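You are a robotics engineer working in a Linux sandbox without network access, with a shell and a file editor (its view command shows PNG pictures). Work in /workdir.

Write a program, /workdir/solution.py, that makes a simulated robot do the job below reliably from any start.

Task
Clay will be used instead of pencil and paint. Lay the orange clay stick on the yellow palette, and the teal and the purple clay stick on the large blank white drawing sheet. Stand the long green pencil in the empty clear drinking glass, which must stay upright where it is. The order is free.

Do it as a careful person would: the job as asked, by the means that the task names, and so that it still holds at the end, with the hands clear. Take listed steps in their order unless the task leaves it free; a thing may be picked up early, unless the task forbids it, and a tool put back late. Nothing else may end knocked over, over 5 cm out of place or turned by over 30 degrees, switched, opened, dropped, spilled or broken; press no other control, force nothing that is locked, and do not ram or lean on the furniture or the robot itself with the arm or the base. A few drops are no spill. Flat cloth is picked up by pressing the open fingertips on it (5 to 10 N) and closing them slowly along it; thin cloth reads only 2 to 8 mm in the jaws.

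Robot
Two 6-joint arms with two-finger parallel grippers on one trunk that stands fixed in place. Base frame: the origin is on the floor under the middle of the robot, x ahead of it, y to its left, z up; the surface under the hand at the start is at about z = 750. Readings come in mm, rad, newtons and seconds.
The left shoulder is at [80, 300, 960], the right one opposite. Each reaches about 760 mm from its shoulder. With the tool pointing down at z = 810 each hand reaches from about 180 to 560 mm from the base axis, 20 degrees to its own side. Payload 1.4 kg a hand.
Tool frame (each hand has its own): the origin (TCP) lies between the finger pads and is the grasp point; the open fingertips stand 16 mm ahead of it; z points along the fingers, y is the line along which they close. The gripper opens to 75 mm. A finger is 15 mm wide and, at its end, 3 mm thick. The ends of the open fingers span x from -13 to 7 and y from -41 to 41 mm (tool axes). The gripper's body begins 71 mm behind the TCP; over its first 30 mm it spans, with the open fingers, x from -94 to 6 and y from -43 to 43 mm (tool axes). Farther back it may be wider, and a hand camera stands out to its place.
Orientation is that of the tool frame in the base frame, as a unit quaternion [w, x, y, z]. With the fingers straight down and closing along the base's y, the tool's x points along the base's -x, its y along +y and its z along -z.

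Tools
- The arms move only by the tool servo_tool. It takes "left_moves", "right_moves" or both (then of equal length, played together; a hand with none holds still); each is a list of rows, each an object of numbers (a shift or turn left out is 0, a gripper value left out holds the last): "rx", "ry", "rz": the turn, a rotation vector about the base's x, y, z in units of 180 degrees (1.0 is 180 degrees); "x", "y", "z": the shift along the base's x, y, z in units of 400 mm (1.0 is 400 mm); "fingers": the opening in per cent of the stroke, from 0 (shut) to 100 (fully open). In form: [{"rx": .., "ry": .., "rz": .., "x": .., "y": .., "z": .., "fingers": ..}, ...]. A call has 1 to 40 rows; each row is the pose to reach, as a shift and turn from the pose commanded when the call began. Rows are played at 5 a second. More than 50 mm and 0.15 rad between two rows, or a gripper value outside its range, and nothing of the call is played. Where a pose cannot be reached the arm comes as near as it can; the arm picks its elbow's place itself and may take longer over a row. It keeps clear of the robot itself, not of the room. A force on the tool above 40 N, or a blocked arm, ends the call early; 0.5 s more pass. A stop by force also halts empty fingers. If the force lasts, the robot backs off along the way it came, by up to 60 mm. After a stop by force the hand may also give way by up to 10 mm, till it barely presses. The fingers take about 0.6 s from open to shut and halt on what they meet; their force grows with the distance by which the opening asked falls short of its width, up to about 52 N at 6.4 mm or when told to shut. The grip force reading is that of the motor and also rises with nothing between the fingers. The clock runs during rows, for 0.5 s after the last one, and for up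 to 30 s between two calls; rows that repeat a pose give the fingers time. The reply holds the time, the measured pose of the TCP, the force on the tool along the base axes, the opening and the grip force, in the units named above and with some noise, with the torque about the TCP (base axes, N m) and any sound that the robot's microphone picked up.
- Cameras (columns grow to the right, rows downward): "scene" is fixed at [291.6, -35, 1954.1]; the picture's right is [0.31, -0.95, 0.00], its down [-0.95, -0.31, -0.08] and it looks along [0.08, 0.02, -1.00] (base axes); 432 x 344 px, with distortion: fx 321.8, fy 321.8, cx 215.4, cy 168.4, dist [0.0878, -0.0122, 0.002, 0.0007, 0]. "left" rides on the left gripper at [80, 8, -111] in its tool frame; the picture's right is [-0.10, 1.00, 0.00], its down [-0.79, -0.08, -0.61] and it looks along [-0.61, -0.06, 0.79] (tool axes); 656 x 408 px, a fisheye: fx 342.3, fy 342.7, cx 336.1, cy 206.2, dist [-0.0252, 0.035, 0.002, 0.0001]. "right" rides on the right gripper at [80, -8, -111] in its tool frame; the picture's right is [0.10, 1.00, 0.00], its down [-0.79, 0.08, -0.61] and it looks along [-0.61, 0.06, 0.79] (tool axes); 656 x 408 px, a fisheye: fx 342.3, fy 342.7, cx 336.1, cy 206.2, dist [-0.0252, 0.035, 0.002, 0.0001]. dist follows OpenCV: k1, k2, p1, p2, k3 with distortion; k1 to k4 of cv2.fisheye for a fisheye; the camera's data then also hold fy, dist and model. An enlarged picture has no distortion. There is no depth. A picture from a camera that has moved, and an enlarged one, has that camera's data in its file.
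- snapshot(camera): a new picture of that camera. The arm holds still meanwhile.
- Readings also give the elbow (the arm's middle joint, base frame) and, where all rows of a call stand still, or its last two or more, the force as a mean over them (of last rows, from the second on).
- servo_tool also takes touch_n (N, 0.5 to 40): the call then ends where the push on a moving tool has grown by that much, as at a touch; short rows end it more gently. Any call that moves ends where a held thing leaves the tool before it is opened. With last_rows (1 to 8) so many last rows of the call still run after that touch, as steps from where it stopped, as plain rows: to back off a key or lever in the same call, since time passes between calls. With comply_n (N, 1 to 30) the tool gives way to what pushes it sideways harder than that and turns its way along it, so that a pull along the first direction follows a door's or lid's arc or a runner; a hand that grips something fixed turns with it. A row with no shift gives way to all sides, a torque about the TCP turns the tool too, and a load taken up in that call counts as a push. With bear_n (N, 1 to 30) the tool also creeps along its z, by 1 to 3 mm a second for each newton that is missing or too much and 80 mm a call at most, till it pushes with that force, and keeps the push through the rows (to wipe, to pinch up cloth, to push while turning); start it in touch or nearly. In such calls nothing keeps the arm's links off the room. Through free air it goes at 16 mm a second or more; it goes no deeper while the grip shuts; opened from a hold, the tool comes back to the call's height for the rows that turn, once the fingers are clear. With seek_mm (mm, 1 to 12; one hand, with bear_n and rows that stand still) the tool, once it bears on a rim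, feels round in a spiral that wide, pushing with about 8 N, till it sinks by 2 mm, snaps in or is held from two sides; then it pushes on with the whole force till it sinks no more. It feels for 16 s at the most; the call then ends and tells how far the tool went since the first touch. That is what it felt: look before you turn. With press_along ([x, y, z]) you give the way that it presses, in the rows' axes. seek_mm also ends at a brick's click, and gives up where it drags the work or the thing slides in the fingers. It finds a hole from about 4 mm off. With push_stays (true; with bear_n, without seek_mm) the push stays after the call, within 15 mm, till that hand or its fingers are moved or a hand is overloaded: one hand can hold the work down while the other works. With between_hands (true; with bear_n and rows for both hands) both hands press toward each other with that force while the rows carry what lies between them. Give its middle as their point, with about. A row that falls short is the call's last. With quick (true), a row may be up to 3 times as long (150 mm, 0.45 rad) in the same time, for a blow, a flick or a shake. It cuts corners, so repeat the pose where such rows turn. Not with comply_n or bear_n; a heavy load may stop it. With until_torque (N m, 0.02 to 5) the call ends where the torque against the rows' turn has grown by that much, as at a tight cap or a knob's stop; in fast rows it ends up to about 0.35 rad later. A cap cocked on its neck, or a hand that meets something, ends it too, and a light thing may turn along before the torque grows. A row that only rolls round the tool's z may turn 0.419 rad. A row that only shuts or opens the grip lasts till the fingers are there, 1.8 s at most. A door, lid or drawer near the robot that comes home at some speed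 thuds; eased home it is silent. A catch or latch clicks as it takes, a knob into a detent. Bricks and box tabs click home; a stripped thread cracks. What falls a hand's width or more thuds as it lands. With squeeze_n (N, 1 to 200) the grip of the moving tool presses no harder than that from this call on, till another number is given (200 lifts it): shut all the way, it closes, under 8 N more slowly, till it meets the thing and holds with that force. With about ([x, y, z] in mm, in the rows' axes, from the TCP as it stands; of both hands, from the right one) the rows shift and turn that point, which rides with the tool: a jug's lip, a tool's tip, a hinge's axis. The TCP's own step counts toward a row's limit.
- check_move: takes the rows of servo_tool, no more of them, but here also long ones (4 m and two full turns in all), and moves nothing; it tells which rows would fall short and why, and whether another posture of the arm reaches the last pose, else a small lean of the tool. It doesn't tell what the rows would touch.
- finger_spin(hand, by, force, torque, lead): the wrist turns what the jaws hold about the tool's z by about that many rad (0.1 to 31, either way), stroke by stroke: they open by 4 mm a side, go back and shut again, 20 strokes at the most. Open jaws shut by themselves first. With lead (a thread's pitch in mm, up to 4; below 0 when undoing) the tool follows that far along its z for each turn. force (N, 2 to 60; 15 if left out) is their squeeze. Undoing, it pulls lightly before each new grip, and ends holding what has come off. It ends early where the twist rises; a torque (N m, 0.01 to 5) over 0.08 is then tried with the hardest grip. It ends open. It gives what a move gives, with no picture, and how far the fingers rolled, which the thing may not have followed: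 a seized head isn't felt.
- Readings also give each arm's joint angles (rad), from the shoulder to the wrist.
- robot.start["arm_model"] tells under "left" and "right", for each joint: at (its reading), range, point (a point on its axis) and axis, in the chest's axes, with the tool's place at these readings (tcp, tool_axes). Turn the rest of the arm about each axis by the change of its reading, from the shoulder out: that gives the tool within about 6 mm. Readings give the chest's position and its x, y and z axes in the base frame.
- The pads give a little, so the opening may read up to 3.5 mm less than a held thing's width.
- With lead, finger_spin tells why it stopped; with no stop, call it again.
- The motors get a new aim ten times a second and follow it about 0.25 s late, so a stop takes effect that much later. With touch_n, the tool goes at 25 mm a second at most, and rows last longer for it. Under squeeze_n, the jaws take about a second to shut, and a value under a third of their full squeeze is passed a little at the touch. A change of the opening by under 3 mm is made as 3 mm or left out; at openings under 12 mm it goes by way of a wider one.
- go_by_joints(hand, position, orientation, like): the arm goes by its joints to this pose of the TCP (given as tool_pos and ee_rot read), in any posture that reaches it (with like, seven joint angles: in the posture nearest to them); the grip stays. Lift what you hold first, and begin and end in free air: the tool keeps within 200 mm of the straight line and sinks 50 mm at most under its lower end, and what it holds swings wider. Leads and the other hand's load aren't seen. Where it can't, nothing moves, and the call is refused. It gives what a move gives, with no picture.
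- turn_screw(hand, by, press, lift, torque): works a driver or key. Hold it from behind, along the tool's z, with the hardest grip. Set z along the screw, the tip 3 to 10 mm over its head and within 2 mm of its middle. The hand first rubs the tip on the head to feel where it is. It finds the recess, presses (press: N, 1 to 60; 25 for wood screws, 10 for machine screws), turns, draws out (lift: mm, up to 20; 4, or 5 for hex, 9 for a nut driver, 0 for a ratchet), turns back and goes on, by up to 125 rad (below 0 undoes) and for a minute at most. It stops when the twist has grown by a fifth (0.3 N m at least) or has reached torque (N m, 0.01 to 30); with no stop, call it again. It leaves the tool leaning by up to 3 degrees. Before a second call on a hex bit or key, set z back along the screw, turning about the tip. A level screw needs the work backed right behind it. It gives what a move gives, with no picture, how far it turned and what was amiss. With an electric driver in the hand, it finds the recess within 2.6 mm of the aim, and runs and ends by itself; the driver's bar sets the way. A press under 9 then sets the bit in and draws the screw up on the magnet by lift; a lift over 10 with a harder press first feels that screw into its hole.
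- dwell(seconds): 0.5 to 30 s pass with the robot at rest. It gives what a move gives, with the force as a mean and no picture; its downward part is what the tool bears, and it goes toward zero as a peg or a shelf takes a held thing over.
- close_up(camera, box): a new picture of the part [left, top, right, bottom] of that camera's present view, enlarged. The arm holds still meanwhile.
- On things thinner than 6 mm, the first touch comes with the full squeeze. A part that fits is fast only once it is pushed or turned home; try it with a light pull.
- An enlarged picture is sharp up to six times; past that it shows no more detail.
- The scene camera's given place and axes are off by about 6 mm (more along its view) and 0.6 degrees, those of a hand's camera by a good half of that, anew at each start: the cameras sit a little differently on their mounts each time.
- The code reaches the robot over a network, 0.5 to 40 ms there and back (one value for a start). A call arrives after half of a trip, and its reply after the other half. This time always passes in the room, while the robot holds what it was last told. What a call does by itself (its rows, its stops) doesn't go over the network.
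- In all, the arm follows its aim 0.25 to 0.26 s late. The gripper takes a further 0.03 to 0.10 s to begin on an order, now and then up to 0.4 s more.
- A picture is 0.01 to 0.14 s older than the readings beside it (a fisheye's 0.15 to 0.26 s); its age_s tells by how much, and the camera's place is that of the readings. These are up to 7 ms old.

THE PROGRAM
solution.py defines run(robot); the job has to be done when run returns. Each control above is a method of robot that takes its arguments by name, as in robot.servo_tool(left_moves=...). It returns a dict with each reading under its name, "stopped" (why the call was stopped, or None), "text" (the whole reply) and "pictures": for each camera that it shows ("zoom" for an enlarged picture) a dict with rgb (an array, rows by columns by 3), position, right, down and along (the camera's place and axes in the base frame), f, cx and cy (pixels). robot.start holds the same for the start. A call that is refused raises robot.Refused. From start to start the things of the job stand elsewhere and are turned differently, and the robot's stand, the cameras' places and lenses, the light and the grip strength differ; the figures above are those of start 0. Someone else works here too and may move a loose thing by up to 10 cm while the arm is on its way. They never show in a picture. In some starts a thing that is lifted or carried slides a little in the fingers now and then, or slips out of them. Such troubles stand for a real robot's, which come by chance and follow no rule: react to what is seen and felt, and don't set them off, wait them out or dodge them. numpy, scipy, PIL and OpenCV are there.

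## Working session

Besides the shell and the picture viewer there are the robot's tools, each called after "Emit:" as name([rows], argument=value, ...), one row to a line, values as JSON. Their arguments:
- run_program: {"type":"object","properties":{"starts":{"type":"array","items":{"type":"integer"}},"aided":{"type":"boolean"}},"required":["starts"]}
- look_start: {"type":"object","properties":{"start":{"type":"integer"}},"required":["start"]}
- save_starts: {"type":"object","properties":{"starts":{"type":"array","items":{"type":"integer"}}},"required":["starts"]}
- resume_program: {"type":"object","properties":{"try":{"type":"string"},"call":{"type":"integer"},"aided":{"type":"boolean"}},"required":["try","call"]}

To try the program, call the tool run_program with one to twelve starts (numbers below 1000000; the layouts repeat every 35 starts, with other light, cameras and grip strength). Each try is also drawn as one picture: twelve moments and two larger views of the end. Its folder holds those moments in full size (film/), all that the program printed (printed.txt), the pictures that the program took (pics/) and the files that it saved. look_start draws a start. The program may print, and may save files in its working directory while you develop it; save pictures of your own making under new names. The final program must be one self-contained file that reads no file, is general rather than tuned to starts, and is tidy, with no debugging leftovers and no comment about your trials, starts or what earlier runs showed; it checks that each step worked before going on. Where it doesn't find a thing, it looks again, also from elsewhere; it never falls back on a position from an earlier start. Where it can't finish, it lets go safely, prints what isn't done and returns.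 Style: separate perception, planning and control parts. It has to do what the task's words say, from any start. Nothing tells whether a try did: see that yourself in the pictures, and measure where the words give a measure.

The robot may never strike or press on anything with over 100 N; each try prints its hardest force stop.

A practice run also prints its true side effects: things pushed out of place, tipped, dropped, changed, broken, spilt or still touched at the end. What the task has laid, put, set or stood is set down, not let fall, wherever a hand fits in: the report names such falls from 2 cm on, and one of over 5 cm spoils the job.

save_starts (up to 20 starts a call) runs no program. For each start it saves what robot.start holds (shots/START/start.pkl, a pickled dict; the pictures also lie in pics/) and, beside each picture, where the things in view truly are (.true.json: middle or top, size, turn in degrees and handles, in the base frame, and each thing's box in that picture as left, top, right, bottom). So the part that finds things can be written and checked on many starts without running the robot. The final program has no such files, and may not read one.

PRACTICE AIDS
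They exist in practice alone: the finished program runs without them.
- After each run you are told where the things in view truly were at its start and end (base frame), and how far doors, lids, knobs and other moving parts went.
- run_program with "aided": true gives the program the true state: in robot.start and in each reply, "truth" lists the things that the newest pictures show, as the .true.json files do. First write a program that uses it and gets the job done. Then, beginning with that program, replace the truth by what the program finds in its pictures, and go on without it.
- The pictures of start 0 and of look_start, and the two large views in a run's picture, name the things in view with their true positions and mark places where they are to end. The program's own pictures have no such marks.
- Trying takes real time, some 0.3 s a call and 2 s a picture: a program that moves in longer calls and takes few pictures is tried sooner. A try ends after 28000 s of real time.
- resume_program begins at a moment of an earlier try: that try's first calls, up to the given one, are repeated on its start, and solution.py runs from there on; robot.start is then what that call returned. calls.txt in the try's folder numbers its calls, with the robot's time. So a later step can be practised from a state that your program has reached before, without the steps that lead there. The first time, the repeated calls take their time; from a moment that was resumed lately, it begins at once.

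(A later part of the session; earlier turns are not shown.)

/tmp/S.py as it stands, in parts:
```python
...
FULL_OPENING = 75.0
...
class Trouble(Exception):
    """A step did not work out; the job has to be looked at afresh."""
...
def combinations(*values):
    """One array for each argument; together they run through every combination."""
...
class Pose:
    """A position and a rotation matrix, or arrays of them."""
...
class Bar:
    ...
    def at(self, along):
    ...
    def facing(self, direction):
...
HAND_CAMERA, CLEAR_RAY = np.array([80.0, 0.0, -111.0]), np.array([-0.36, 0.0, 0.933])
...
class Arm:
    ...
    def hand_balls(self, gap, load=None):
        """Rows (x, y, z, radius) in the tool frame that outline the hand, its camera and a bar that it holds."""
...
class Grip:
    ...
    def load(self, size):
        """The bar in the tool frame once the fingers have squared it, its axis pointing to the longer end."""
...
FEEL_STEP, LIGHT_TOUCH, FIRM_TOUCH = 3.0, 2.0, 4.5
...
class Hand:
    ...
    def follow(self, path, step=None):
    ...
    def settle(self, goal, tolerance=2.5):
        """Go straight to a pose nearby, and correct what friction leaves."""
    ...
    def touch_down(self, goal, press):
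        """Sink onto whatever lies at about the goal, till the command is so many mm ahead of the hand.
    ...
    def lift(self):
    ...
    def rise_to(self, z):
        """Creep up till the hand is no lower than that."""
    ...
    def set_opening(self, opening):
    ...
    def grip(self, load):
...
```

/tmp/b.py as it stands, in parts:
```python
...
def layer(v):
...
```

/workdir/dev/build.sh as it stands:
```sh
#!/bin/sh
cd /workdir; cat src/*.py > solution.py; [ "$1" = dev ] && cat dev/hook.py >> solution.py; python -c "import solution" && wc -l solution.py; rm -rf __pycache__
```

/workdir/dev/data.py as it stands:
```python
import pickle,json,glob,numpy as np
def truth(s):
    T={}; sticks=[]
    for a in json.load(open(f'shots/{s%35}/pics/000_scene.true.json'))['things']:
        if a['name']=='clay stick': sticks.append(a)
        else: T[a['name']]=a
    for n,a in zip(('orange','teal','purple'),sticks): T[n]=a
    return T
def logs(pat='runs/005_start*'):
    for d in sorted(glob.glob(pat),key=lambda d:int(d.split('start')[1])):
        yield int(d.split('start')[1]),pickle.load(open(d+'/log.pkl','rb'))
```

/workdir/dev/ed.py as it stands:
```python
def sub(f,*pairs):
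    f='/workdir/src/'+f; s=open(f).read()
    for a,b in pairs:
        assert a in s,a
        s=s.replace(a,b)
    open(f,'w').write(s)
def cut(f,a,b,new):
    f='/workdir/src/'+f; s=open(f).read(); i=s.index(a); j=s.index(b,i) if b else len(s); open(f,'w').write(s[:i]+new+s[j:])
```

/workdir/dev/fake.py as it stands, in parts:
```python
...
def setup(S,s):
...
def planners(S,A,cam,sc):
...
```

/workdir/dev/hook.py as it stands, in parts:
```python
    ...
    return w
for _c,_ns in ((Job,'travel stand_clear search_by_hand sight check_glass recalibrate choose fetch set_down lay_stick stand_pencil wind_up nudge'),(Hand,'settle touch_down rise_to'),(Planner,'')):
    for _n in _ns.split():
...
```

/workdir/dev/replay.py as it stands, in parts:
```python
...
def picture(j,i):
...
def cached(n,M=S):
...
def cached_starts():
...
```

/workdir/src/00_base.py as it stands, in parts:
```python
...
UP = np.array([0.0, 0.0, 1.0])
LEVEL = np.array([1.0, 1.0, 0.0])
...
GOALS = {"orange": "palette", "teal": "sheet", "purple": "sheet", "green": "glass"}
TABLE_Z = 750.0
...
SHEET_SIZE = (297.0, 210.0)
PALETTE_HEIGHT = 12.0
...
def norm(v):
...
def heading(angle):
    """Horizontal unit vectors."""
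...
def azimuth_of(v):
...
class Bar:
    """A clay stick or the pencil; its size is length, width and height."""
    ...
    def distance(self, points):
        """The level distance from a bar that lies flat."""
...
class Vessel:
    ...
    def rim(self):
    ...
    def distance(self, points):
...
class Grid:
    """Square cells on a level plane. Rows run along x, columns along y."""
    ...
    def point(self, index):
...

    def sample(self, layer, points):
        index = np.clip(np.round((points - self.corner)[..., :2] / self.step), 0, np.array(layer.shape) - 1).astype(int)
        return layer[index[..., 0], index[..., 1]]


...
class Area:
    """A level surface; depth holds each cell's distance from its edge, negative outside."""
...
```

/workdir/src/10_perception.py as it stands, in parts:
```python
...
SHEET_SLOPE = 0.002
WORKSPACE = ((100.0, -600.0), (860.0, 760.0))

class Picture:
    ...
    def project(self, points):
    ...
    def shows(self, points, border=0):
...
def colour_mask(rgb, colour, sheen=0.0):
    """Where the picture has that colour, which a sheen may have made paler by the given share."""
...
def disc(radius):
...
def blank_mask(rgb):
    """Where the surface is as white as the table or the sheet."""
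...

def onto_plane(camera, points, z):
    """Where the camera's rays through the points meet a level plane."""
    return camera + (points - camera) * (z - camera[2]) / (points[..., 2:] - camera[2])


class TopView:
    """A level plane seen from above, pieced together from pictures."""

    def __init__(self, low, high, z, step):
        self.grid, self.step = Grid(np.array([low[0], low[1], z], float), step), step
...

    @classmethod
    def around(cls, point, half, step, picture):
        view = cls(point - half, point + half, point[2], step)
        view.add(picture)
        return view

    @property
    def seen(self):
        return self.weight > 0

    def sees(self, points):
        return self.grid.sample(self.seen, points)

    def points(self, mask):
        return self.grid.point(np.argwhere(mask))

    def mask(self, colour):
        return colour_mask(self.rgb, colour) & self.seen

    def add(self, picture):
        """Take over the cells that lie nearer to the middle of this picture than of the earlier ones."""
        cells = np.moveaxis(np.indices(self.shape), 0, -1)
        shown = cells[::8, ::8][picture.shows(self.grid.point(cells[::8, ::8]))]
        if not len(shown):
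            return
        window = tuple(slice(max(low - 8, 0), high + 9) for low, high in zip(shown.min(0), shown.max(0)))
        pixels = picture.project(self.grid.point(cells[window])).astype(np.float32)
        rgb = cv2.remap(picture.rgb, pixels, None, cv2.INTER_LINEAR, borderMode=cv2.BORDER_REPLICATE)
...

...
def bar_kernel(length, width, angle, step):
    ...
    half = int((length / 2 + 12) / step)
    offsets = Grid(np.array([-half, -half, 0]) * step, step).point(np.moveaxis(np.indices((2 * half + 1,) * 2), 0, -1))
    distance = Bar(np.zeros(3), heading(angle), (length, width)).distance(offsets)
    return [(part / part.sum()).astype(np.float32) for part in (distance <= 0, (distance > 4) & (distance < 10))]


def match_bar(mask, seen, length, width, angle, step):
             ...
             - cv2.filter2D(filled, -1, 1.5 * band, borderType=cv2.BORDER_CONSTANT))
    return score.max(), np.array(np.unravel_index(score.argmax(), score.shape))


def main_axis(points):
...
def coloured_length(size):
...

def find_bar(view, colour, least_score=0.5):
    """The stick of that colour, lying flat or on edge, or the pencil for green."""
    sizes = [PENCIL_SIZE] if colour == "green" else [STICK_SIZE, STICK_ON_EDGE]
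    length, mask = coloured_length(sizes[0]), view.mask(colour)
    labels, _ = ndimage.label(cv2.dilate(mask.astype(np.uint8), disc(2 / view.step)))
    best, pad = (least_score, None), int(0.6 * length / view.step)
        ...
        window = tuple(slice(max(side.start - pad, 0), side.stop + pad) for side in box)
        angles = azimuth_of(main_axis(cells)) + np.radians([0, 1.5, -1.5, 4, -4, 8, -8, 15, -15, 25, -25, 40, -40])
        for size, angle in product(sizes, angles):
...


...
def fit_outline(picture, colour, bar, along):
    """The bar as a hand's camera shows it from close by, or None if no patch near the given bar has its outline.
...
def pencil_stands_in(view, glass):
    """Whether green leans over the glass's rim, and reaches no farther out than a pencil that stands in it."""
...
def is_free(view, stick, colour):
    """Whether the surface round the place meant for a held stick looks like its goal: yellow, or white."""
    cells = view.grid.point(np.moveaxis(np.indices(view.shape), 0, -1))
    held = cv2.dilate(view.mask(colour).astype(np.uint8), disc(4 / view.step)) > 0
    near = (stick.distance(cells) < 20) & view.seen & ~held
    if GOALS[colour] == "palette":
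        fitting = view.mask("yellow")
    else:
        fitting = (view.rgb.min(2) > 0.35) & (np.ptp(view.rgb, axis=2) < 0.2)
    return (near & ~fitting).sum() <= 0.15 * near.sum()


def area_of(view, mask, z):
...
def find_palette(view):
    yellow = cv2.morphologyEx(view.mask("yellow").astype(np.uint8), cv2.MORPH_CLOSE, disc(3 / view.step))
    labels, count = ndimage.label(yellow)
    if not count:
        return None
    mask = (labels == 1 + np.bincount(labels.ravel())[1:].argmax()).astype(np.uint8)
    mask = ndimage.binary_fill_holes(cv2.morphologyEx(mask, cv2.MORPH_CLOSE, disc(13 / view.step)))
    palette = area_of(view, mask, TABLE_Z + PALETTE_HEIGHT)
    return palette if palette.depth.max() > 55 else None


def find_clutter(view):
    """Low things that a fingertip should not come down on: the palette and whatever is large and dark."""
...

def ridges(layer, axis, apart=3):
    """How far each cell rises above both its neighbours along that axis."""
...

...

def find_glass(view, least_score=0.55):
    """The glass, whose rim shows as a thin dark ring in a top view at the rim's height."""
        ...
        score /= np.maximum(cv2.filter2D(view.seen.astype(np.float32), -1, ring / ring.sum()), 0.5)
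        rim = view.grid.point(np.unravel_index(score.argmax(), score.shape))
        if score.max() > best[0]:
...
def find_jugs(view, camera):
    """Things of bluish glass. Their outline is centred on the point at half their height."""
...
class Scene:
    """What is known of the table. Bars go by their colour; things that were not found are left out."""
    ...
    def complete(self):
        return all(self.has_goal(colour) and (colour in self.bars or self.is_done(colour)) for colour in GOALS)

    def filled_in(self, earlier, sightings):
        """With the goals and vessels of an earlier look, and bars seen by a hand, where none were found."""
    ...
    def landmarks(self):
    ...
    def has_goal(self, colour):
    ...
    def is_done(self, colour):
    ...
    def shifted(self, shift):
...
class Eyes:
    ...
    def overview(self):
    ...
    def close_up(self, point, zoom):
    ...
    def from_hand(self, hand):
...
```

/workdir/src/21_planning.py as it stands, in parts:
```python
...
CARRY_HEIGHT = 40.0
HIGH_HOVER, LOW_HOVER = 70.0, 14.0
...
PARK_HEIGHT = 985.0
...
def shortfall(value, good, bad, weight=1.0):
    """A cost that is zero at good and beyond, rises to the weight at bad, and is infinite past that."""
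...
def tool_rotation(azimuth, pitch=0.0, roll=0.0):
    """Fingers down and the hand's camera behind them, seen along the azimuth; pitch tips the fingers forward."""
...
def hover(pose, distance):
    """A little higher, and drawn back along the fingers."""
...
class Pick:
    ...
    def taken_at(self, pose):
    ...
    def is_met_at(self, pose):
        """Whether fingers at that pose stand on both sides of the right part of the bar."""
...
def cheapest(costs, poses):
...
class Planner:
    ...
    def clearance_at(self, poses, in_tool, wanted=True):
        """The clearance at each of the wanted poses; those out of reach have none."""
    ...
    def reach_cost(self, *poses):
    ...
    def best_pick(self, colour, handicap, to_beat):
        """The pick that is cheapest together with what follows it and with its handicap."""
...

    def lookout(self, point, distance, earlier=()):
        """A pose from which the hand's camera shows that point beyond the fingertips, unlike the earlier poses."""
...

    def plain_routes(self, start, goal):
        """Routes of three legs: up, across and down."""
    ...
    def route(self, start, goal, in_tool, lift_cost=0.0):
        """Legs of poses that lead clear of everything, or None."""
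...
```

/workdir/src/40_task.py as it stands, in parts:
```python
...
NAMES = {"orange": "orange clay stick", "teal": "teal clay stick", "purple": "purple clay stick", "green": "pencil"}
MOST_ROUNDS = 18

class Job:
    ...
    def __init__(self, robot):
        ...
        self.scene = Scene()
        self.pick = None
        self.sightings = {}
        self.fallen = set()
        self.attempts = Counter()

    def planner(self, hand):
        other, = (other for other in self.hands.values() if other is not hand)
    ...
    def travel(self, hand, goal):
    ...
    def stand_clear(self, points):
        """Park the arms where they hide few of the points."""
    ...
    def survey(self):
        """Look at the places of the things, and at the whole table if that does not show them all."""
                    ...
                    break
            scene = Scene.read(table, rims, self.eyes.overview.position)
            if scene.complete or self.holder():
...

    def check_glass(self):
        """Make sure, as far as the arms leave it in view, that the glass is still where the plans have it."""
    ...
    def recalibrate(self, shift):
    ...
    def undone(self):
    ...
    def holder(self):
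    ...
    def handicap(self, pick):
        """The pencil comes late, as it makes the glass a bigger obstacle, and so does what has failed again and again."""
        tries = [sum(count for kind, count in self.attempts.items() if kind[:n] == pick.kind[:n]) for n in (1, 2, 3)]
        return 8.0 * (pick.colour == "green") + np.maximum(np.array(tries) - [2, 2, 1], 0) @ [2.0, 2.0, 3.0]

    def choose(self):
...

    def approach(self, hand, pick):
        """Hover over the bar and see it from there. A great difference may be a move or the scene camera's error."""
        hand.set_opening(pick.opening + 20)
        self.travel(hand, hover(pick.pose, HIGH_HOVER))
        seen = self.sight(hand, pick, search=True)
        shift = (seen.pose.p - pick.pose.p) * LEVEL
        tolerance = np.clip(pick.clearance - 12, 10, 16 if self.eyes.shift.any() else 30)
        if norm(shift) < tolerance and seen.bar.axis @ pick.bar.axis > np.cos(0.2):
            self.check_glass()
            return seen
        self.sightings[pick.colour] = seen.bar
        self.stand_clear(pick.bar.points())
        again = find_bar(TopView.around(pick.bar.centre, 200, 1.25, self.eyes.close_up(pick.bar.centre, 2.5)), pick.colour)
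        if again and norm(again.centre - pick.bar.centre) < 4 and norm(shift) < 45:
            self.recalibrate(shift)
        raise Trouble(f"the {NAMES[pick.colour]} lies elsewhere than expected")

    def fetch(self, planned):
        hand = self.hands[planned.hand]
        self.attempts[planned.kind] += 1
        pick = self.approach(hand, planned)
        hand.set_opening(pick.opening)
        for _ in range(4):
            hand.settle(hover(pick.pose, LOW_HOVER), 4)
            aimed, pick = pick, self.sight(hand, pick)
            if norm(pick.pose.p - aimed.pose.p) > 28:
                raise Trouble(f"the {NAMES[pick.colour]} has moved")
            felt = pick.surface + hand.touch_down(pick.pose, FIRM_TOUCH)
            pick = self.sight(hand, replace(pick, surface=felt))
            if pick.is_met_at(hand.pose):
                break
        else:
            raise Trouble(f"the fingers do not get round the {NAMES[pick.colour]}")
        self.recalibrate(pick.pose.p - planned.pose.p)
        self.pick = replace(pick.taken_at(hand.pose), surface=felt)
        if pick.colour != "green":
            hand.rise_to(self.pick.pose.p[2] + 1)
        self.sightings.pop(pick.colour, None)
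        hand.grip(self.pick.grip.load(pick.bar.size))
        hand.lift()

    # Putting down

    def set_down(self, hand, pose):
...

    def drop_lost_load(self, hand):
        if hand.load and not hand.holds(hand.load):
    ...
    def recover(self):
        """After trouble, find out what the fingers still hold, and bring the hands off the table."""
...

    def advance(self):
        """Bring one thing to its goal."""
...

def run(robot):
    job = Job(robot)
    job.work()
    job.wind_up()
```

```bash
cd /workdir && python - <<'E'
import sys; sys.path.insert(0,'dev')
from ed import *
P='10_perception.py'
cut(P,'def ridges(','def find_glass(','''def bare_table(view):
    """Where the table top or the sheet shows: the largest even white surface."""
    even = blank_mask(view.rgb) & view.seen & (norm(view.slope) < 6 * SHEET_SLOPE)
    return largest_patch(cv2.morphologyEx(even.astype(np.uint8), cv2.MORPH_OPEN, disc(12 / view.step)))


def widest_blank(view, among):
    """The middle of the widest bare part of the table that is not far from the given point."""
    depth = area_of(view, bare_table(view), TABLE_Z).depth * view.within(380, among)
    return view.points(depth >= depth.max() - 8).mean(0) * LEVEL + TABLE_Z * UP


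def offset_between(view, reference, point):
    """The shift that lays the coloured and the dark things round that point onto those of the reference."""
    def contrast(top, wanted):
        marks = np.clip(np.ptp(top.rgb, axis=2), 0.15, 0.45) + np.clip(0.5 - top.rgb.max(2), 0, 0.3)
        fine, coarse = (cv2.GaussianBlur(marks, (0, 0), size / top.step) for size in (3, 15))
        return (fine - coarse) * cv2.erode((top.seen & wanted).astype(np.uint8), disc(12 / top.step))

    most = int(55 / view.step)
    match = cv2.matchTemplate(np.pad(contrast(reference, True), most), contrast(view, view.within(300, point)),
                              cv2.TM_CCORR)
    return np.r_[peak(match) - most, 0] * view.step * (match.max() > 0)


def edge_pair(slope, length, width, play):
    """How well a rising and a falling edge show, so many rows before and after each cell."""
    slope = cv2.blur(np.clip(slope / SHEET_SLOPE, -1, 1), (2 * width, 2))
    for sign in (1, -1):
        beside = np.maximum(np.roll(sign * slope, 3, 0), np.roll(sign * slope, -3, 0))
        ridges = np.maximum(sign * slope - np.maximum(beside, 0), 0)
        yield np.roll(cv2.dilate(ridges, np.ones((2 * play + 1, 1))), sign * length, 0)


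def sheet_scores(slope, taken, doubt, angle, step, play):
    """For sheets turned by the angle: how well the edges stand out, on a grid turned likewise, and its mapping."""
    side = int(np.hypot(*taken.shape))
    along, across = heading(angle)[:2], heading(angle + np.pi / 2)[:2]
    mapping = np.column_stack([along, across, (np.array(taken.shape) - 1) / 2 - (along + across) * (side - 1) / 2])

    def turned(layer, outside=0.0):
        return cv2.warpAffine(layer.astype(np.float32), mapping[::-1][:, [1, 0, 2]], (side, side),
                              flags=cv2.INTER_LINEAR | cv2.WARP_INVERSE_MAP, borderValue=outside)

    length, width = (int(round(size / step / 2)) for size in SHEET_SIZE)
    edges = np.stack([*edge_pair(turned(slope @ along), length, width, play),
                      *(edge.T for edge in edge_pair(turned(slope @ across).T, width, length, play))])
    overlap = np.maximum(cv2.blur(turned(taken), (2 * width, 2 * length)) - 0.02, 0)
    return (edges.sum(0) - 0.7 * edges.max(0)) / 3.3 - 2 * overlap - turned(doubt, outside=1.0), mapping


def find_sheet(view, table, expected, least_score, play=0):
    """The rectangle of the sheet's size that is brighter than its surround in the view, and bare in the table's.

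    Each edge may be off by so many cells of play.
    """
    grid = Grid(view.grid.corner * LEVEL + TABLE_Z * UP, 2 * view.step)
    slope = cv2.blur(view.slope, (3, 3))[::2, ::2]
    taken = area_of(table, table.seen & ~bare_table(table), TABLE_Z).depth[::2, ::2] > 10
    points = grid.cells(taken.shape)
    doubt = 0.1 * np.minimum(norm(points - expected) / 200, 1) ** 2
    best = (least_score, None)
    for angle in np.radians(np.arange(0, 180, 1.5)):
        scores, mapping = sheet_scores(slope, taken, doubt, angle, grid.step, play)
        if scores.max() > best[0]:
            best = (scores.max(), Bar(grid.point(mapping @ [*peak(scores), 1]), heading(angle), SHEET_SIZE))
    return best[1] and Area(grid, -best[1].distance(points))


''')
sub(P,
('''def onto_plane(''','''def pale_mask(rgb):
    """Where the surface is white, or white in a shadow."""
    return (rgb.min(2) > 0.35) & (np.ptp(rgb, axis=2) < 0.2)


def largest_patch(mask):
    labels, _ = ndimage.label(mask)
    return labels == 1 + np.bincount(labels.ravel(), minlength=2)[1:].argmax()


def peak(scores):
    return np.array(np.unravel_index(scores.argmax(), scores.shape))


def onto_plane('''),
('''    def mask(self, colour):
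        return colour_mask(self.rgb, colour) & self.seen
''','''    def within(self, radius, point):
        return norm((self.grid.cells(self.shape) - point) * LEVEL) < radius

    def mask(self, colour, sheen=0.0):
        return colour_mask(self.rgb, colour, sheen) & self.seen
'''),
('''        cells = np.moveaxis(np.indices(self.shape), 0, -1)
        shown = cells[::8, ::8][picture.shows(self.grid.point(cells[::8, ::8]))]
''','''        cells = self.grid.cells(self.shape)
        shown = 8 * np.argwhere(picture.shows(cells[::8, ::8]))
'''),
("picture.project(self.grid.point(cells[window]))","picture.project(cells[window])"),
("    offsets = Grid(np.array([-half, -half, 0]) * step, step).point(np.moveaxis(np.indices((2 * half + 1,) * 2), 0, -1))\n","    offsets = Grid(-half * step * LEVEL, step).cells((2 * half + 1,) * 2)\n"),
("    return score.max(), np.array(np.unravel_index(score.argmax(), score.shape))\n","    return score.max(), peak(score)\n"),
("rim = view.grid.point(np.unravel_index(score.argmax(), score.shape))","rim = view.grid.point(peak(score))"),
("    cells = view.grid.point(np.moveaxis(np.indices(view.shape), 0, -1))\n",""),
("stick.distance(cells) < 20","stick.distance(view.grid.cells(view.shape)) < 20"),
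('''    if GOALS[colour] == "palette":
        fitting = view.mask("yellow")
    else:
        fitting = (view.rgb.min(2) > 0.35) & (np.ptp(view.rgb, axis=2) < 0.2)
''','''    fitting = view.mask("yellow") if GOALS[colour] == "palette" else pale_mask(view.rgb)
'''),
('''    labels, count = ndimage.label(yellow)
    if not count:
        return None
    mask = (labels == 1 + np.bincount(labels.ravel())[1:].argmax()).astype(np.uint8)
    mask = ndimage.binary_fill_holes(cv2.morphologyEx(mask, cv2.MORPH_CLOSE, disc(13 / view.step)))
    palette = area_of(view, mask, TABLE_Z + PALETTE_HEIGHT)
''','''    closed = cv2.morphologyEx(largest_patch(yellow).astype(np.uint8), cv2.MORPH_CLOSE, disc(13 / view.step))
    palette = area_of(view, ndimage.binary_fill_holes(closed), TABLE_Z + PALETTE_HEIGHT)
'''),
('''    length, mask = coloured_length(sizes[0]), view.mask(colour)
''','''    length, mask = coloured_length(sizes[0]), view.mask(colour, sheen)
    ground = (pale_mask(view.rgb) | view.mask("yellow")) & view.seen
'''),
("def find_bar(view, colour, least_score=0.5):","def find_bar(view, colour, least_score=0.5, sheen=0.25):"),
('''        angles = azimuth_of(main_axis(cells))''','''        around = cv2.dilate((labels[window] == label).astype(np.uint8), disc(10 / view.step)) > mask[window]
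        if colour == "orange" and ground[window][around].mean() < 0.3:
            continue
        angles = azimuth_of(main_axis(cells))'''),
)
cut(P,'    @classmethod\n    def read(','    @property\n    def complete','''    @classmethod
    def read(cls, table, rims, camera, earlier):
        """From top views at the heights of the bars and of the glass's rim."""
        glass = find_glass(rims)
        stands = bool(glass) and pencil_stands_in(rims, glass)
        bars = {colour: find_bar(table, colour) for colour in GOALS if not (stands and colour == "green")}
        scene = cls({colour: bar for colour, bar in bars.items() if bar}, {}, glass,
                    find_jugs(table, camera), find_clutter(table), stands)
        expected = replace(scene, areas=earlier.areas).likely_sheet(table)
        return scene.with_areas(palette=find_palette(table), sheet=find_sheet(table, table, expected, CLEAR_EDGES))

    def with_areas(self, **areas):
        return replace(self, areas={**self.areas, **{name: area for name, area in areas.items() if area}})

    def likely_sheet(self, table):
        if "sheet" in self.areas:
            return self.areas["sheet"].middle
        return widest_blank(table, np.mean(self.landmarks() if self.bars else WORKSPACE, 0))

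''')
sub(P,("WORKSPACE = ((100.0, -600.0), (860.0, 760.0))","CLEAR_EDGES = 0.27\nWORKSPACE = np.array([[100.0, -600.0, TABLE_Z], [860.0, 760.0, TABLE_Z]])"))
sub('00_base.py',('''    def sample(self, layer, points):''','''    def cells(self, shape):
        return self.point(np.moveaxis(np.indices(shape), 0, -1))

    def sample(self, layer, points):'''))
E
dev/build.sh dev; cat > dev/t_scene.py <<'E'
import sys,time; sys.path.insert(0,'dev')
from replay import cached,cached_starts
from data import *; import lib,cv2,fake
from multiprocessing import Pool
S=lib.load([("    return best[1]","    SC.append(round(float(best[0]),2))\n    return best[1]")]); S.SC=[]
def one(s):
    T=truth(s); V,Rm,cam=cached(s,S); S.SC.clear(); o=[]; t0=time.time()
    sc=S.Scene.read(V,Rm,cam,S.Scene()); t1=time.time()
    for n,k in (('orange','orange'),('teal','teal'),('purple','purple'),('green','pencil')):
        b=sc.bars.get(n); o.append(f"{n[:2]}{np.round(b.centre-T[k]['centre'])[:2].astype(int)}{b.size[1]:.0f}" if b else n[:2]+' -')
    for n,f in(('paint palette','palette'),('drawing sheet','sheet')):
        a=sc.areas.get(f); o.append(f"{n[:2]}{np.round(a.middle-T[n]['centre'])[:2].astype(int)}" if a else n[:2]+' -')
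    g=sc.glass; o.append(f"gl{np.round(g.foot-T['water glass']['centre'])[:2].astype(int)}" if g else 'gl -')
    return f"{s} {' '.join(o)} j{len(sc.jugs)} {'STANDS' if sc.pencil_stands else ''}{S.SC} {t1-t0:.1f}s"
if __name__=='__main__': print('\n'.join(Pool(2).map(one,[int(a) for a in sys.argv[1:]] or cached_starts())))
E
python dev/t_scene.py
```

```text
1719 solution.pyTraceback (most recent call last):
  File "/workdir/dev/t_scene.py", line 5, in <module>
    S=lib.load([("    return best[1]","    SC.append(round(float(best[0]),2))\n    return best[1]")]); S.SC=[]
  File "/workdir/dev/lib.py", line 7, in load
    m=types.ModuleType('S'); sys.modules['S']=m; open('/tmp/S.py','w').write(src); exec(compile(src,'/tmp/S.py','exec'),m.__dict__); return m
                                                                                        ~~~~~~~^^^^^^^^^^^^^^^^^^^^^^^^
  File "/tmp/S.py", line 1225
    return None
IndentationError: unexpected indent
```

```bash
cd /workdir && sed -i 's|\[("    return best\[1\]","    SC.append(round(float(best\[0\]),2))\\n    return best\[1\]")\]|[("\\n    return best[1]","\\n    SC.append(round(float(best[0]),2))\\n    return best[1]")]|' dev/t_scene.py && python dev/t_scene.py
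```

```text
1 or[ 13 -13]19 te[ 11 -13]19 pu - gr[ 11 -13]8 pa[ 15 -35] dr[ 11 -15] gl[ 11 -12] j1 [0.77, 0.99, 0.99, 0.5, 0.99, 0.41] 2.9s
2 or[ 2 -3]19 te[ 4 -2]19 pu[5 0]19 gr[ 3 -3]8 pa[ 11 -22] dr[2 1] gl[ 3 -4] j1 [0.76, 1.0, 1.0, 1.0, 0.99, 0.56] 3.1s
3 or[ 14 -17]19 te[ 14 -11]19 pu[11 -7]19 gr[ 11 -14]8 pa[ 0 -4] dr[  8 -10] gl[ 16 -14] j1 [0.74, 1.0, 1.0, 1.0, 1.0, 0.46] 3.1s
5 or[-7 -1]19 te[-8  1]19 pu[-9  1]19 gr[-8  0]8 pa[-21  10] dr[-10   2] gl[-6  1] j1 [0.85, 1.0, 0.99, 1.0, 0.99, 0.65] 3.2s
7 or[5 6]19 te[4 6]19 pu[4 5]19 gr[5 7]8 pa[23 -6] dr[3 7] gl[4 7] j1 [0.81, 1.0, 1.0, 1.0, 0.97, 0.67] 3.2s
10 or[-7 -2]19 te[-7  0]19 pu[-8  3]19 gr[-7 -2]8 pa[ -6 -23] dr[-7  0] gl[-6 -2] j1 [0.71, 0.99, 1.0, 1.0, 0.98, 0.62] 3.1s
12 or[7 2]19 te[5 2]19 pu[3 1]19 gr[7 3]8 pa[-10  -6] dr[4 2] gl[8 2] j1 [0.84, 1.0, 1.0, 1.0, 0.97, 0.49] 3.1s
13 or[-11   1]19 te[-9 -1]19 pu[-7  0]19 gr[-9  1]8 pa[-29 -11] dr[-7  4] gl[-10   0] j1 [0.8, 1.0, 1.0, 1.0, 0.97, 0.66] 2.9s
18 or[-12  -6]19 te[-11  -6]19 pu[-9 -7]19 gr[-10  -7]8 pa[-20 -25] dr[-9 -4] gl[-11  -6] j1 [0.79, 1.0, 0.99, 0.99, 0.94, 0.6] 2.9s
21 or[16 19]19 te[16 22]19 pu[13 25]19 gr[16 18]8 pa[12 -4] dr[14 23] gl[14 18] j1 [0.72, 0.99, 1.0, 1.0, 0.97, 0.34] 3.0s
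22 or[-8  4]19 te[-11   2]19 pu[-12   0]19 gr[-8  4]8 pa[-24   4] dr[-9  0] gl[-9  4] j1 [0.8, 1.0, 1.0, 1.0, 0.97, 0.35] 3.0s
24 or[5 8]19 te[1 8]19 pu - gr[4 6]8 pa[  7 -15] dr - gl[ 3 10] j1 [0.79, 1.0, 1.0, 0.5, 0.96, 0.27] 2.9s
29 or[-21  -8]19 te[-18  -7]19 pu[-17  -3]19 gr[-21  -7]8 pa[-16 -30] dr[-16   0] gl[-18  -7] j1 [0.74, 1.0, 1.0, 1.0, 1.0, 0.48] 3.0s
31 or[21  5]19 te[20  5]19 pu[18  5]19 gr[19  4]8 pa[41  6] dr[21  6] gl[19  5] j1 [0.81, 1.0, 1.0, 1.0, 0.95, 0.57] 3.0s
34 or[-7 -2]19 te[-7 -3]19 pu[-7 -3]19 gr[-8 -3]8 pa[-12 -22] dr[-9 -1] gl[-8 -2] j1 [0.88, 1.0, 1.0, 1.0, 0.88, 0.4] 3.0s
35 or[-1  3]19 te[2 3]19 pu[5 4]19 gr[1 3]8 pa[ -3 -17] dr - gl[0 2] j1 [0.8, 1.0, 1.0, 1.0, 0.95, 0.27] 3.1s
37 or[1 0]19 te[2 4]19 pu[1 7]19 gr[4 1]8 pa[ 10 -22] dr[-1  5] gl[2 0] j1 [0.75, 0.9, 1.0, 1.0, 0.98, 0.56] 3.1s
45 or[-12 -16]19 te[-10 -19]19 pu[ -6 -18]19 gr[-11 -17]8 pa[-10 -34] dr[ -8 -13] gl[-11 -16] j1 [0.8, 1.0, 1.0, 0.99, 0.98, 0.53] 3.1s
56 or[-8  9]19 te[-9  9]19 pu[-9 11]19 gr[-8  8]8 pa[-12 -13] dr[-11  12] gl[-8  8] j1 [0.81, 0.99, 1.0, 1.0, 0.98, 0.47] 3.1s
57 or[ -7 -26]19 te[-10 -25]19 pu[-13 -26]19 gr[ -6 -26]8 pa[-26 -30] dr - gl[ -6 -23] j1 [0.78, 1.0, 1.0, 1.0, 0.98, 0.27] 3.1s
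69 or[16  5]19 te[12  3]19 pu[12 -1]19 gr[14  5]8 pa[ 14 -15] dr[14  2] gl[12  4] j1 [0.78, 1.0, 1.0, 1.0, 0.97, 0.28] 2.9s
71 or[ 5 -8]19 te[ 3 -6]19 pu[ 1 -6]19 gr[ 2 -8]8 pa[  8 -32] dr[ 5 -6] gl[ 5 -6] j1 [0.8, 1.0, 1.0, 1.0, 0.95, 0.36] 3.0s
75 or[-12  -2]19 te[-11  -2]19 pu[-10  -1]19 gr[-12  -2]8 pa[-27  10] dr[-11   0] gl[-11  -2] j1 [0.83, 1.0, 0.99, 1.0, 0.97, 0.55] 3.1s
94 or[14 -4]19 te[13 -4]19 pu[14 -5]19 gr[14 -6]8 pa[ 14 -26] dr[14 -1] gl[12 -3] j1 [0.81, 1.0, 0.99, 1.0, 0.96, 0.39] 2.8s
```

```bash
cd /workdir && python - <<'E'
import sys; sys.path.insert(0,'dev')
from ed import *
cut('21_planning.py','    def lookout(','    def plain_routes(','''    def lookout(self, point, earlier):
        """A pose from which the hand's camera shows that point beyond the fingertips, unlike the earlier poses."""
        tilts = np.radians(np.arange(-20, 51, 10))
        distance, *angles = combinations([420.0, 360.0, 300.0], np.radians(np.arange(0, 360, 15)), tilts, tilts - 0.35)
        R = tool_rotation(*angles)
        rays = R @ CLEAR_RAY
        poses = Pose(point - distance[:, None] * rays - R @ HAND_CAMERA, R)
        costs = (self.reach_cost(poses) / 2 + shortfall(-rays[:, 2], 1.0, 0.7, 6) + (R[:, 2, 1] / 0.3) ** 2
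                 + (420 - distance) / 35 + sum(4 * (R[:, :, 1] @ pose.R[:, 1]) ** 2 for pose in earlier))
        clearance = self.clearance_at(poses, self.arm.hand_balls(FULL_OPENING), np.isfinite(costs))
        return cheapest(costs + shortfall(clearance, 70, 30, 4), poses)

''')
sub('21_planning.py',("        tilts = np.radians(np.arange(-20, 51, 10))\n        distance, *angles = combinations([420.0, 360.0, 300.0], np.radians(np.arange(0, 360, 15)), tilts, tilts - 0.35)\n        R = tool_rotation(*angles)\n",
"        distance, *degrees = combinations([420, 360, 300], range(0, 360, 15), range(-20, 51, 10), range(-20, 21, 10))\n        R = tool_rotation(*np.radians(degrees))\n"))
T='40_task.py'
cut(T,'            scene = Scene.read(table','    def check_glass(','''            scene = Scene.read(table, rims, self.eyes.overview.position, self.scene)
            if scene.complete or self.holder():
                break
        self.scene, self.table = scene.filled_in(self.scene, self.sightings), table
        if "sheet" not in scene.areas and not self.holder():
            self.search_for_sheet()

    def overlook(self, point, earlier):
        """A top view round that point by a hand's camera, fitted to the survey; its pose joins the earlier ones."""
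        goals = [(self.planner(hand).lookout(point, earlier), hand) for hand in self.hands.values()]
        for goal, hand in sorted((pair for pair in goals if pair[0]), key=lambda pair: pair[0].cost):
            legs = self.planner(hand).route(hand.pose, goal.pose, hand.outline)
            if legs:
                hand.travel(legs)
                earlier.append(goal.pose)
                view = fitted_view(self.eyes.from_hand(hand), self.table, point)
                self.stand_clear(self.scene.landmarks())
                return view
        return None

    def search_for_sheet(self):
        """In bright light only the hands' cameras tell the sheet from the table. Each look asks for less."""
        expected, earlier = self.scene.likely_sheet(self.table), []
        for least_score in (0.19, 0.15, 0.11, 0.0):
            view = self.overlook(expected, earlier)
            sheet = view and find_sheet(view, self.table, expected, least_score, play=3)
            if sheet:
                self.scene = self.scene.with_areas(sheet=sheet)
                return

    def search_for_bar(self, colour):
        """Look over the table with the hands' cameras, first where the scene camera shows nothing."""
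        x, y = combinations([200.0, 380.0, 560.0], np.linspace(-400, 560, 5))
        points = np.stack([x, y, np.full_like(x, TABLE_Z)], -1)
        hidden = self.table.points(~self.table.seen)[::200]
        for point in sorted(points, key=lambda point: -(norm(hidden - point) < 150).sum()):
            view = self.overlook(point, [])
            bar = view and find_bar(view, colour, 0.4)
            if bar and norm(bar.centre - point) < 260:
                self.sightings[colour] = bar
                return
        raise Trouble(f"the {NAMES[colour]} is not to be seen")

    def sight(self, hand, pick, search=False):
        """The pick, moved to where the hand's camera shows its bar; None if it does not."""
        picture, size = self.eyes.from_hand(hand), pick.bar.size
        bar = replace(pick.bar, centre=pick.bar.centre * LEVEL + (pick.surface + size[2] / 2) * UP)
        if search:
            found = find_bar(TopView.around(bar.centre, 150, 0.8, picture), pick.colour, 0.2) or bar
            bar = replace(found.facing(bar.axis), size=size)
        bar = fit_outline(picture, pick.colour, bar, pick.grip.slide)
        return bar and replace(pick, bar=bar, surface=bar.centre[2] - size[2] / 2)

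''')
sub('10_perception.py',('''def edge_pair(''','''def fitted_view(picture, table, point):
    """The top view by a hand's camera, whose place is corrected so that it agrees with the table's round the point."""
    rough, view = (TopView(*WORKSPACE, table.grid.corner[2], table.step) for _ in range(2))
    rough.add(picture)
    picture.position = picture.position + offset_between(rough, table, point)
    view.add(picture)
    return view


def edge_pair('''),
('''        return all(self.has_goal(colour) and (colour in self.bars or self.is_done(colour)) for colour in GOALS)''',
'''        return self.glass and "palette" in self.areas and len(self.bars) + self.pencil_stands == len(GOALS)'''))
cut(T,'    def approach(','    # Putting down','''    def approach(self, hand, pick):
        """Hover over the bar and see it from there. A great difference may be a move or the scene camera's error."""
        hand.set_opening(pick.opening + 20)
        self.travel(hand, hover(pick.pose, HIGH_HOVER))
        seen = self.sight(hand, pick, search=True)
        self.sightings.pop(pick.colour, None)
        if not seen:
            raise Trouble(f"the {NAMES[pick.colour]} is not where it was")
        shift = (seen.pose.p - pick.pose.p) * LEVEL
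        tolerance = np.clip(pick.clearance - 12, 10, 16 if self.eyes.shift.any() else 30)
        if norm(shift) < tolerance and seen.bar.axis @ pick.bar.axis > np.cos(0.2):
            self.check_glass()
            return seen
        self.sightings[pick.colour] = seen.bar
        self.stand_clear(pick.bar.points())
        picture = self.eyes.close_up(pick.bar.centre, 2.5)
        again = find_bar(TopView.around(pick.bar.centre, 200, 1.25, picture), pick.colour)
        if again and norm(again.centre - pick.bar.centre) < 4 and norm(shift) < 55:
            self.recalibrate(shift)
        raise Trouble(f"the {NAMES[pick.colour]} lies elsewhere than expected")

    def straddle(self, hand, pick):
        """Bring the open fingers down on both sides of the bar; the result has the height at which they touched."""
        hand.set_opening(pick.opening)
        for _ in range(4):
            hand.settle(hover(pick.pose, LOW_HOVER), 4)
            aimed, pick = pick, self.sight(hand, pick)
            if not pick or norm(pick.pose.p - aimed.pose.p) > 28:
                raise Trouble(f"the {NAMES[aimed.colour]} has moved")
            felt = replace(pick, surface=pick.surface + hand.touch_down(pick.pose, FIRM_TOUCH))
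            pick = self.sight(hand, felt) or felt
            if pick.is_met_at(hand.pose):
                return replace(pick.taken_at(hand.pose), surface=felt.surface)
        raise Trouble(f"the fingers do not get round the {NAMES[pick.colour]}")

    def fetch(self, planned):
        hand = self.hands[planned.hand]
        self.attempts[planned.kind] += 1
        self.pick = pick = self.straddle(hand, self.approach(hand, planned))
        self.recalibrate(pick.bar.at(planned.grip.slide) - planned.bar.at(planned.grip.slide))
        if pick.grip.roll:
            hand.shift(-(pick.opening - pick.bar.size[1]) / 2 * abs(pick.grip.roll) * UP)
        elif pick.colour != "green":
            hand.rise_to(pick.pose.p[2] + 1)
        hand.grip(pick.grip.load(pick.bar.size))
        hand.lift()

''')
cut(T,'    def advance(','def run(robot)','''    def put_back(self, hand):
        """Lay what is held where it was taken, but with the fingers square to the table."""
        pose = replace(self.pick, grip=replace(self.pick.grip, roll=0.0)).pose
        self.travel(hand, pose.shifted(CARRY_HEIGHT * UP))
        self.set_down(hand, pose)

    def advance(self):
        """Bring one thing to its goal; False if there is no way to begin."""
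        if not self.holder():
            pick = self.choose()
            missing = [colour for colour in self.undone() if colour not in self.scene.bars]
            if missing and self.searches < MOST_SEARCHES and (not pick or pick.colour == "green"):
                self.searches += 1
                self.search_for_bar(missing[0])
                return True
            if not pick:
                return False
            self.deliveries = 0
            self.fetch(pick)
        self.deliveries += 1
        if self.deliveries > MOST_DELIVERIES:
            self.put_back(self.holder())
        else:
            (self.stand_pencil if self.pick.colour == "green" else self.lay_stick)(self.holder())
        self.fallen.discard(self.pick.colour)
        return True

    def work(self):
        idle = 0
        for _ in range(MOST_ROUNDS):
            try:
                self.recover()
                self.survey()
                if not self.holder() and not self.undone():
                    return
                idle = 0 if self.advance() else idle + 1
                if idle > 1:
                    return
            except Trouble as trouble:
                print(f"Looking again, as {trouble}.")

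    def wind_up(self):
        """Put back what is still held, take the hands away, and tell what is not done."""
        try:
            self.recover()
            if self.holder():
                self.put_back(self.holder())
            self.stand_clear(self.scene.landmarks())
        except Trouble as trouble:
            print(f"Could not clear away, as {trouble}.")
        for colour in self.undone():
            print(f"Not done: the {NAMES[colour]} has not been seen at the {GOALS[colour]}.")


''')
sub(T,("MOST_ROUNDS = 18","MOST_ROUNDS, MOST_SEARCHES, MOST_DELIVERIES = 20, 2, 3"),
("        self.pick = None\n","        self.table = None\n        self.pick = None\n"),
("        self.attempts = Counter()\n","        self.attempts = Counter()\n        self.searches = self.deliveries = 0\n"),
("    job.work()\n","    job.raise_hands()\n    job.work()\n"),
("    def drop_lost_load(","""    def raise_hands(self):
        for hand in self.hands.values():
            hand.follow(hand.pose.shifted(max(PARK_HEIGHT - hand.pose.p[2], 0) * UP))

    def drop_lost_load("""))
E
sed -i 's/search_by_hand sight/search_for_bar search_for_sheet overlook put_back sight/' dev/hook.py; dev/build.sh dev
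cat > /tmp/c.py <<'E'
import sys,time; sys.path.insert(0,'dev')
import lib,fake,numpy as np
from data import truth
from multiprocessing import Pool
S=lib.load()
def one(s):
    st,A,cam=fake.setup(S,s); sc0=fake.scene(S,truth(s)); o=[]
    for c in ('orange','teal','green'):
      for sc in (sc0,S.replace(sc0,bars={k:b for k,b in sc0.bars.items() if k!='green'},pencil_stands=True)) if c!='green' else (sc0,S.replace(sc0,bars={'green':sc0.bars['green']})):
        P=fake.planners(S,A,cam,sc); best=None
        for h in S.HANDS: best=P[h].best_pick(c,lambda p:0,best.cost if best else np.inf) or best
        o.append(f"{c[:2]} {best.cost:4.1f} c{best.clearance:3.0f}" if best else c[:2]+' NONE     ')
    return f'{s:2} '+' | '.join(o)
if __name__=='__main__': print('\n'.join(Pool(2).map(one,range(35))))
E
python /tmp/c.py
```

```text
1776 solution.py
 0 or 15.2 c 24 | or 20.6 c 24 | te  1.4 c 74 | te  1.4 c 74 | gr 13.2 c 25 | gr 13.2 c 25
 1 or 29.1 c  6 | or NONE      | te  0.7 c 95 | te  0.7 c 83 | gr 19.9 c 16 | gr 20.0 c 16
 2 or 19.3 c 17 | or 24.4 c 18 | te  1.4 c 75 | te  1.4 c 75 | gr  5.4 c 46 | gr  5.4 c 46
 3 or  2.1 c 70 | or  3.1 c 47 | te  1.4 c 64 | te  1.4 c 59 | gr  5.7 c 84 | gr  5.7 c 84
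 4 or  5.0 c 38 | or  7.5 c 43 | te  2.2 c 70 | te  1.5 c 60 | gr  5.7 c 62 | gr  5.7 c 62
 5 or  5.2 c 41 | or  7.8 c 40 | te  1.6 c 78 | te  1.4 c 75 | gr 12.5 c 34 | gr 12.5 c 34
 6 or  7.8 c 36 | or 11.0 c 29 | te  2.1 c 78 | te  1.4 c 75 | gr 20.0 c 16 | gr 20.0 c 16
 7 or  2.0 c 53 | or  3.5 c 60 | te  1.4 c 54 | te  1.4 c 49 | gr 13.9 c 72 | gr 13.9 c 72
 8 or  7.5 c 37 | or 12.1 c 26 | te  1.4 c 81 | te  1.4 c 81 | gr  6.3 c 77 | gr  6.3 c 77
 9 or  2.7 c 43 | or  6.4 c 46 | te  1.9 c 59 | te  1.9 c 53 | gr  7.4 c 56 | gr  7.4 c 56
10 or  4.8 c 41 | or  7.9 c 36 | te  1.9 c 78 | te  1.9 c 78 | gr  8.4 c 46 | gr  8.4 c 46
11 or  3.2 c 40 | or  4.7 c 46 | te  1.4 c 62 | te  1.5 c 57 | gr  6.4 c 65 | gr  6.4 c 65
12 or  3.8 c 40 | or  4.1 c 45 | te  1.4 c 81 | te  1.4 c 81 | gr  5.0 c 72 | gr  5.0 c 72
13 or  1.9 c 53 | or  3.5 c 45 | te  1.9 c 73 | te  1.9 c 70 | gr  9.3 c 65 | gr  9.3 c 65
14 or  1.8 c 53 | or  4.1 c 42 | te  2.1 c 50 | te  2.3 c 46 | gr  0.9 c 75 | gr  0.9 c 75
15 or  3.3 c 45 | or  3.5 c 47 | te  1.4 c 75 | te  1.4 c 75 | gr  5.2 c 76 | gr  5.2 c 76
16 or  2.0 c 53 | or  4.7 c 39 | te  3.3 c 42 | te  3.9 c 39 | gr  5.9 c 53 | gr  5.9 c 53
17 or  4.4 c 48 | or  7.4 c 37 | te  1.9 c 78 | te  1.9 c 78 | gr  9.1 c 77 | gr  9.1 c 77
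18 or  8.4 c 41 | or 11.3 c 39 | te  1.4 c 62 | te  1.9 c 62 | gr 11.5 c 35 | gr  8.1 c 34
19 or  2.1 c 53 | or  2.6 c 44 | te  4.2 c 43 | te  4.5 c 40 | gr  6.3 c 71 | gr  9.7 c 42
20 or  2.4 c 49 | or  4.0 c 50 | te  1.9 c 68 | te  1.9 c 63 | gr 12.9 c 75 | gr 12.9 c 75
21 or 23.9 c 12 | or 26.8 c 17 | te  1.9 c 78 | te  1.9 c 78 | gr  1.6 c 71 | gr  1.6 c 71
22 or  2.8 c 53 | or  3.1 c 60 | te  1.3 c 57 | te  1.8 c 61 | gr  3.7 c 66 | gr  4.3 c 66
23 or  5.9 c 40 | or  9.6 c 40 | te  1.4 c 62 | te  1.8 c 58 | gr  9.1 c 28 | gr 10.9 c 28
24 or  2.2 c 48 | or  2.9 c 52 | te  1.0 c 65 | te  1.3 c 68 | gr  1.7 c 72 | gr  1.7 c 72
25 or  6.7 c 42 | or 10.0 c 33 | te  1.9 c 78 | te  1.9 c 78 | gr  6.1 c 82 | gr  6.1 c 82
26 or  6.4 c 42 | or 10.5 c 30 | te  1.9 c 78 | te  1.9 c 78 | gr 19.1 c 29 | gr 19.1 c 29
27 or  4.2 c 39 | or  5.5 c 43 | te  1.4 c 75 | te  1.4 c 75 | gr  6.6 c 97 | gr  6.6 c 97
28 or  2.6 c 43 | or  3.4 c 43 | te  1.9 c 78 | te  1.9 c 78 | gr  7.0 c 68 | gr  7.0 c 68
29 or 10.8 c 29 | or 15.1 c 18 | te  1.4 c 72 | te  2.2 c 62 | gr  7.1 c 35 | gr  7.1 c 35
30 or  4.7 c 42 | or  8.9 c 31 | te  1.4 c 81 | te  1.4 c 81 | gr  3.9 c 77 | gr  3.9 c 77
31 or  9.7 c 28 | or 15.3 c 36 | te  1.4 c 70 | te  1.9 c 65 | gr 11.8 c 32 | gr 11.8 c 32
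32 or  2.3 c 48 | or  6.1 c 48 | te  1.7 c 48 | te  2.0 c 47 | gr  4.1 c 88 | gr  4.1 c 88
33 or  5.5 c 38 | or  9.2 c 33 | te  1.4 c 74 | te  1.4 c 74 | gr  7.2 c 65 | gr  7.2 c 65
34 or  3.6 c 61 | or  2.0 c 53 | te  8.3 c 32 | te  9.6 c 29 | gr  2.1 c 55 | gr  3.7 c 55
```

```bash
cd /workdir && python - <<'E'
import sys; sys.path.insert(0,'dev')
from ed import *
sub('40_task.py',('return 8.0 * (pick.colour == "green")','return 35.0 * (pick.colour == "green")'),
('"""The pencil comes late, as it makes the glass a bigger obstacle, and so does what has failed again and again."""','"""The pencil comes last, as it makes the glass a bigger obstacle; what has failed often is put off too."""'))
E
dev/build.sh dev
```

```text
1776 solution.py
```

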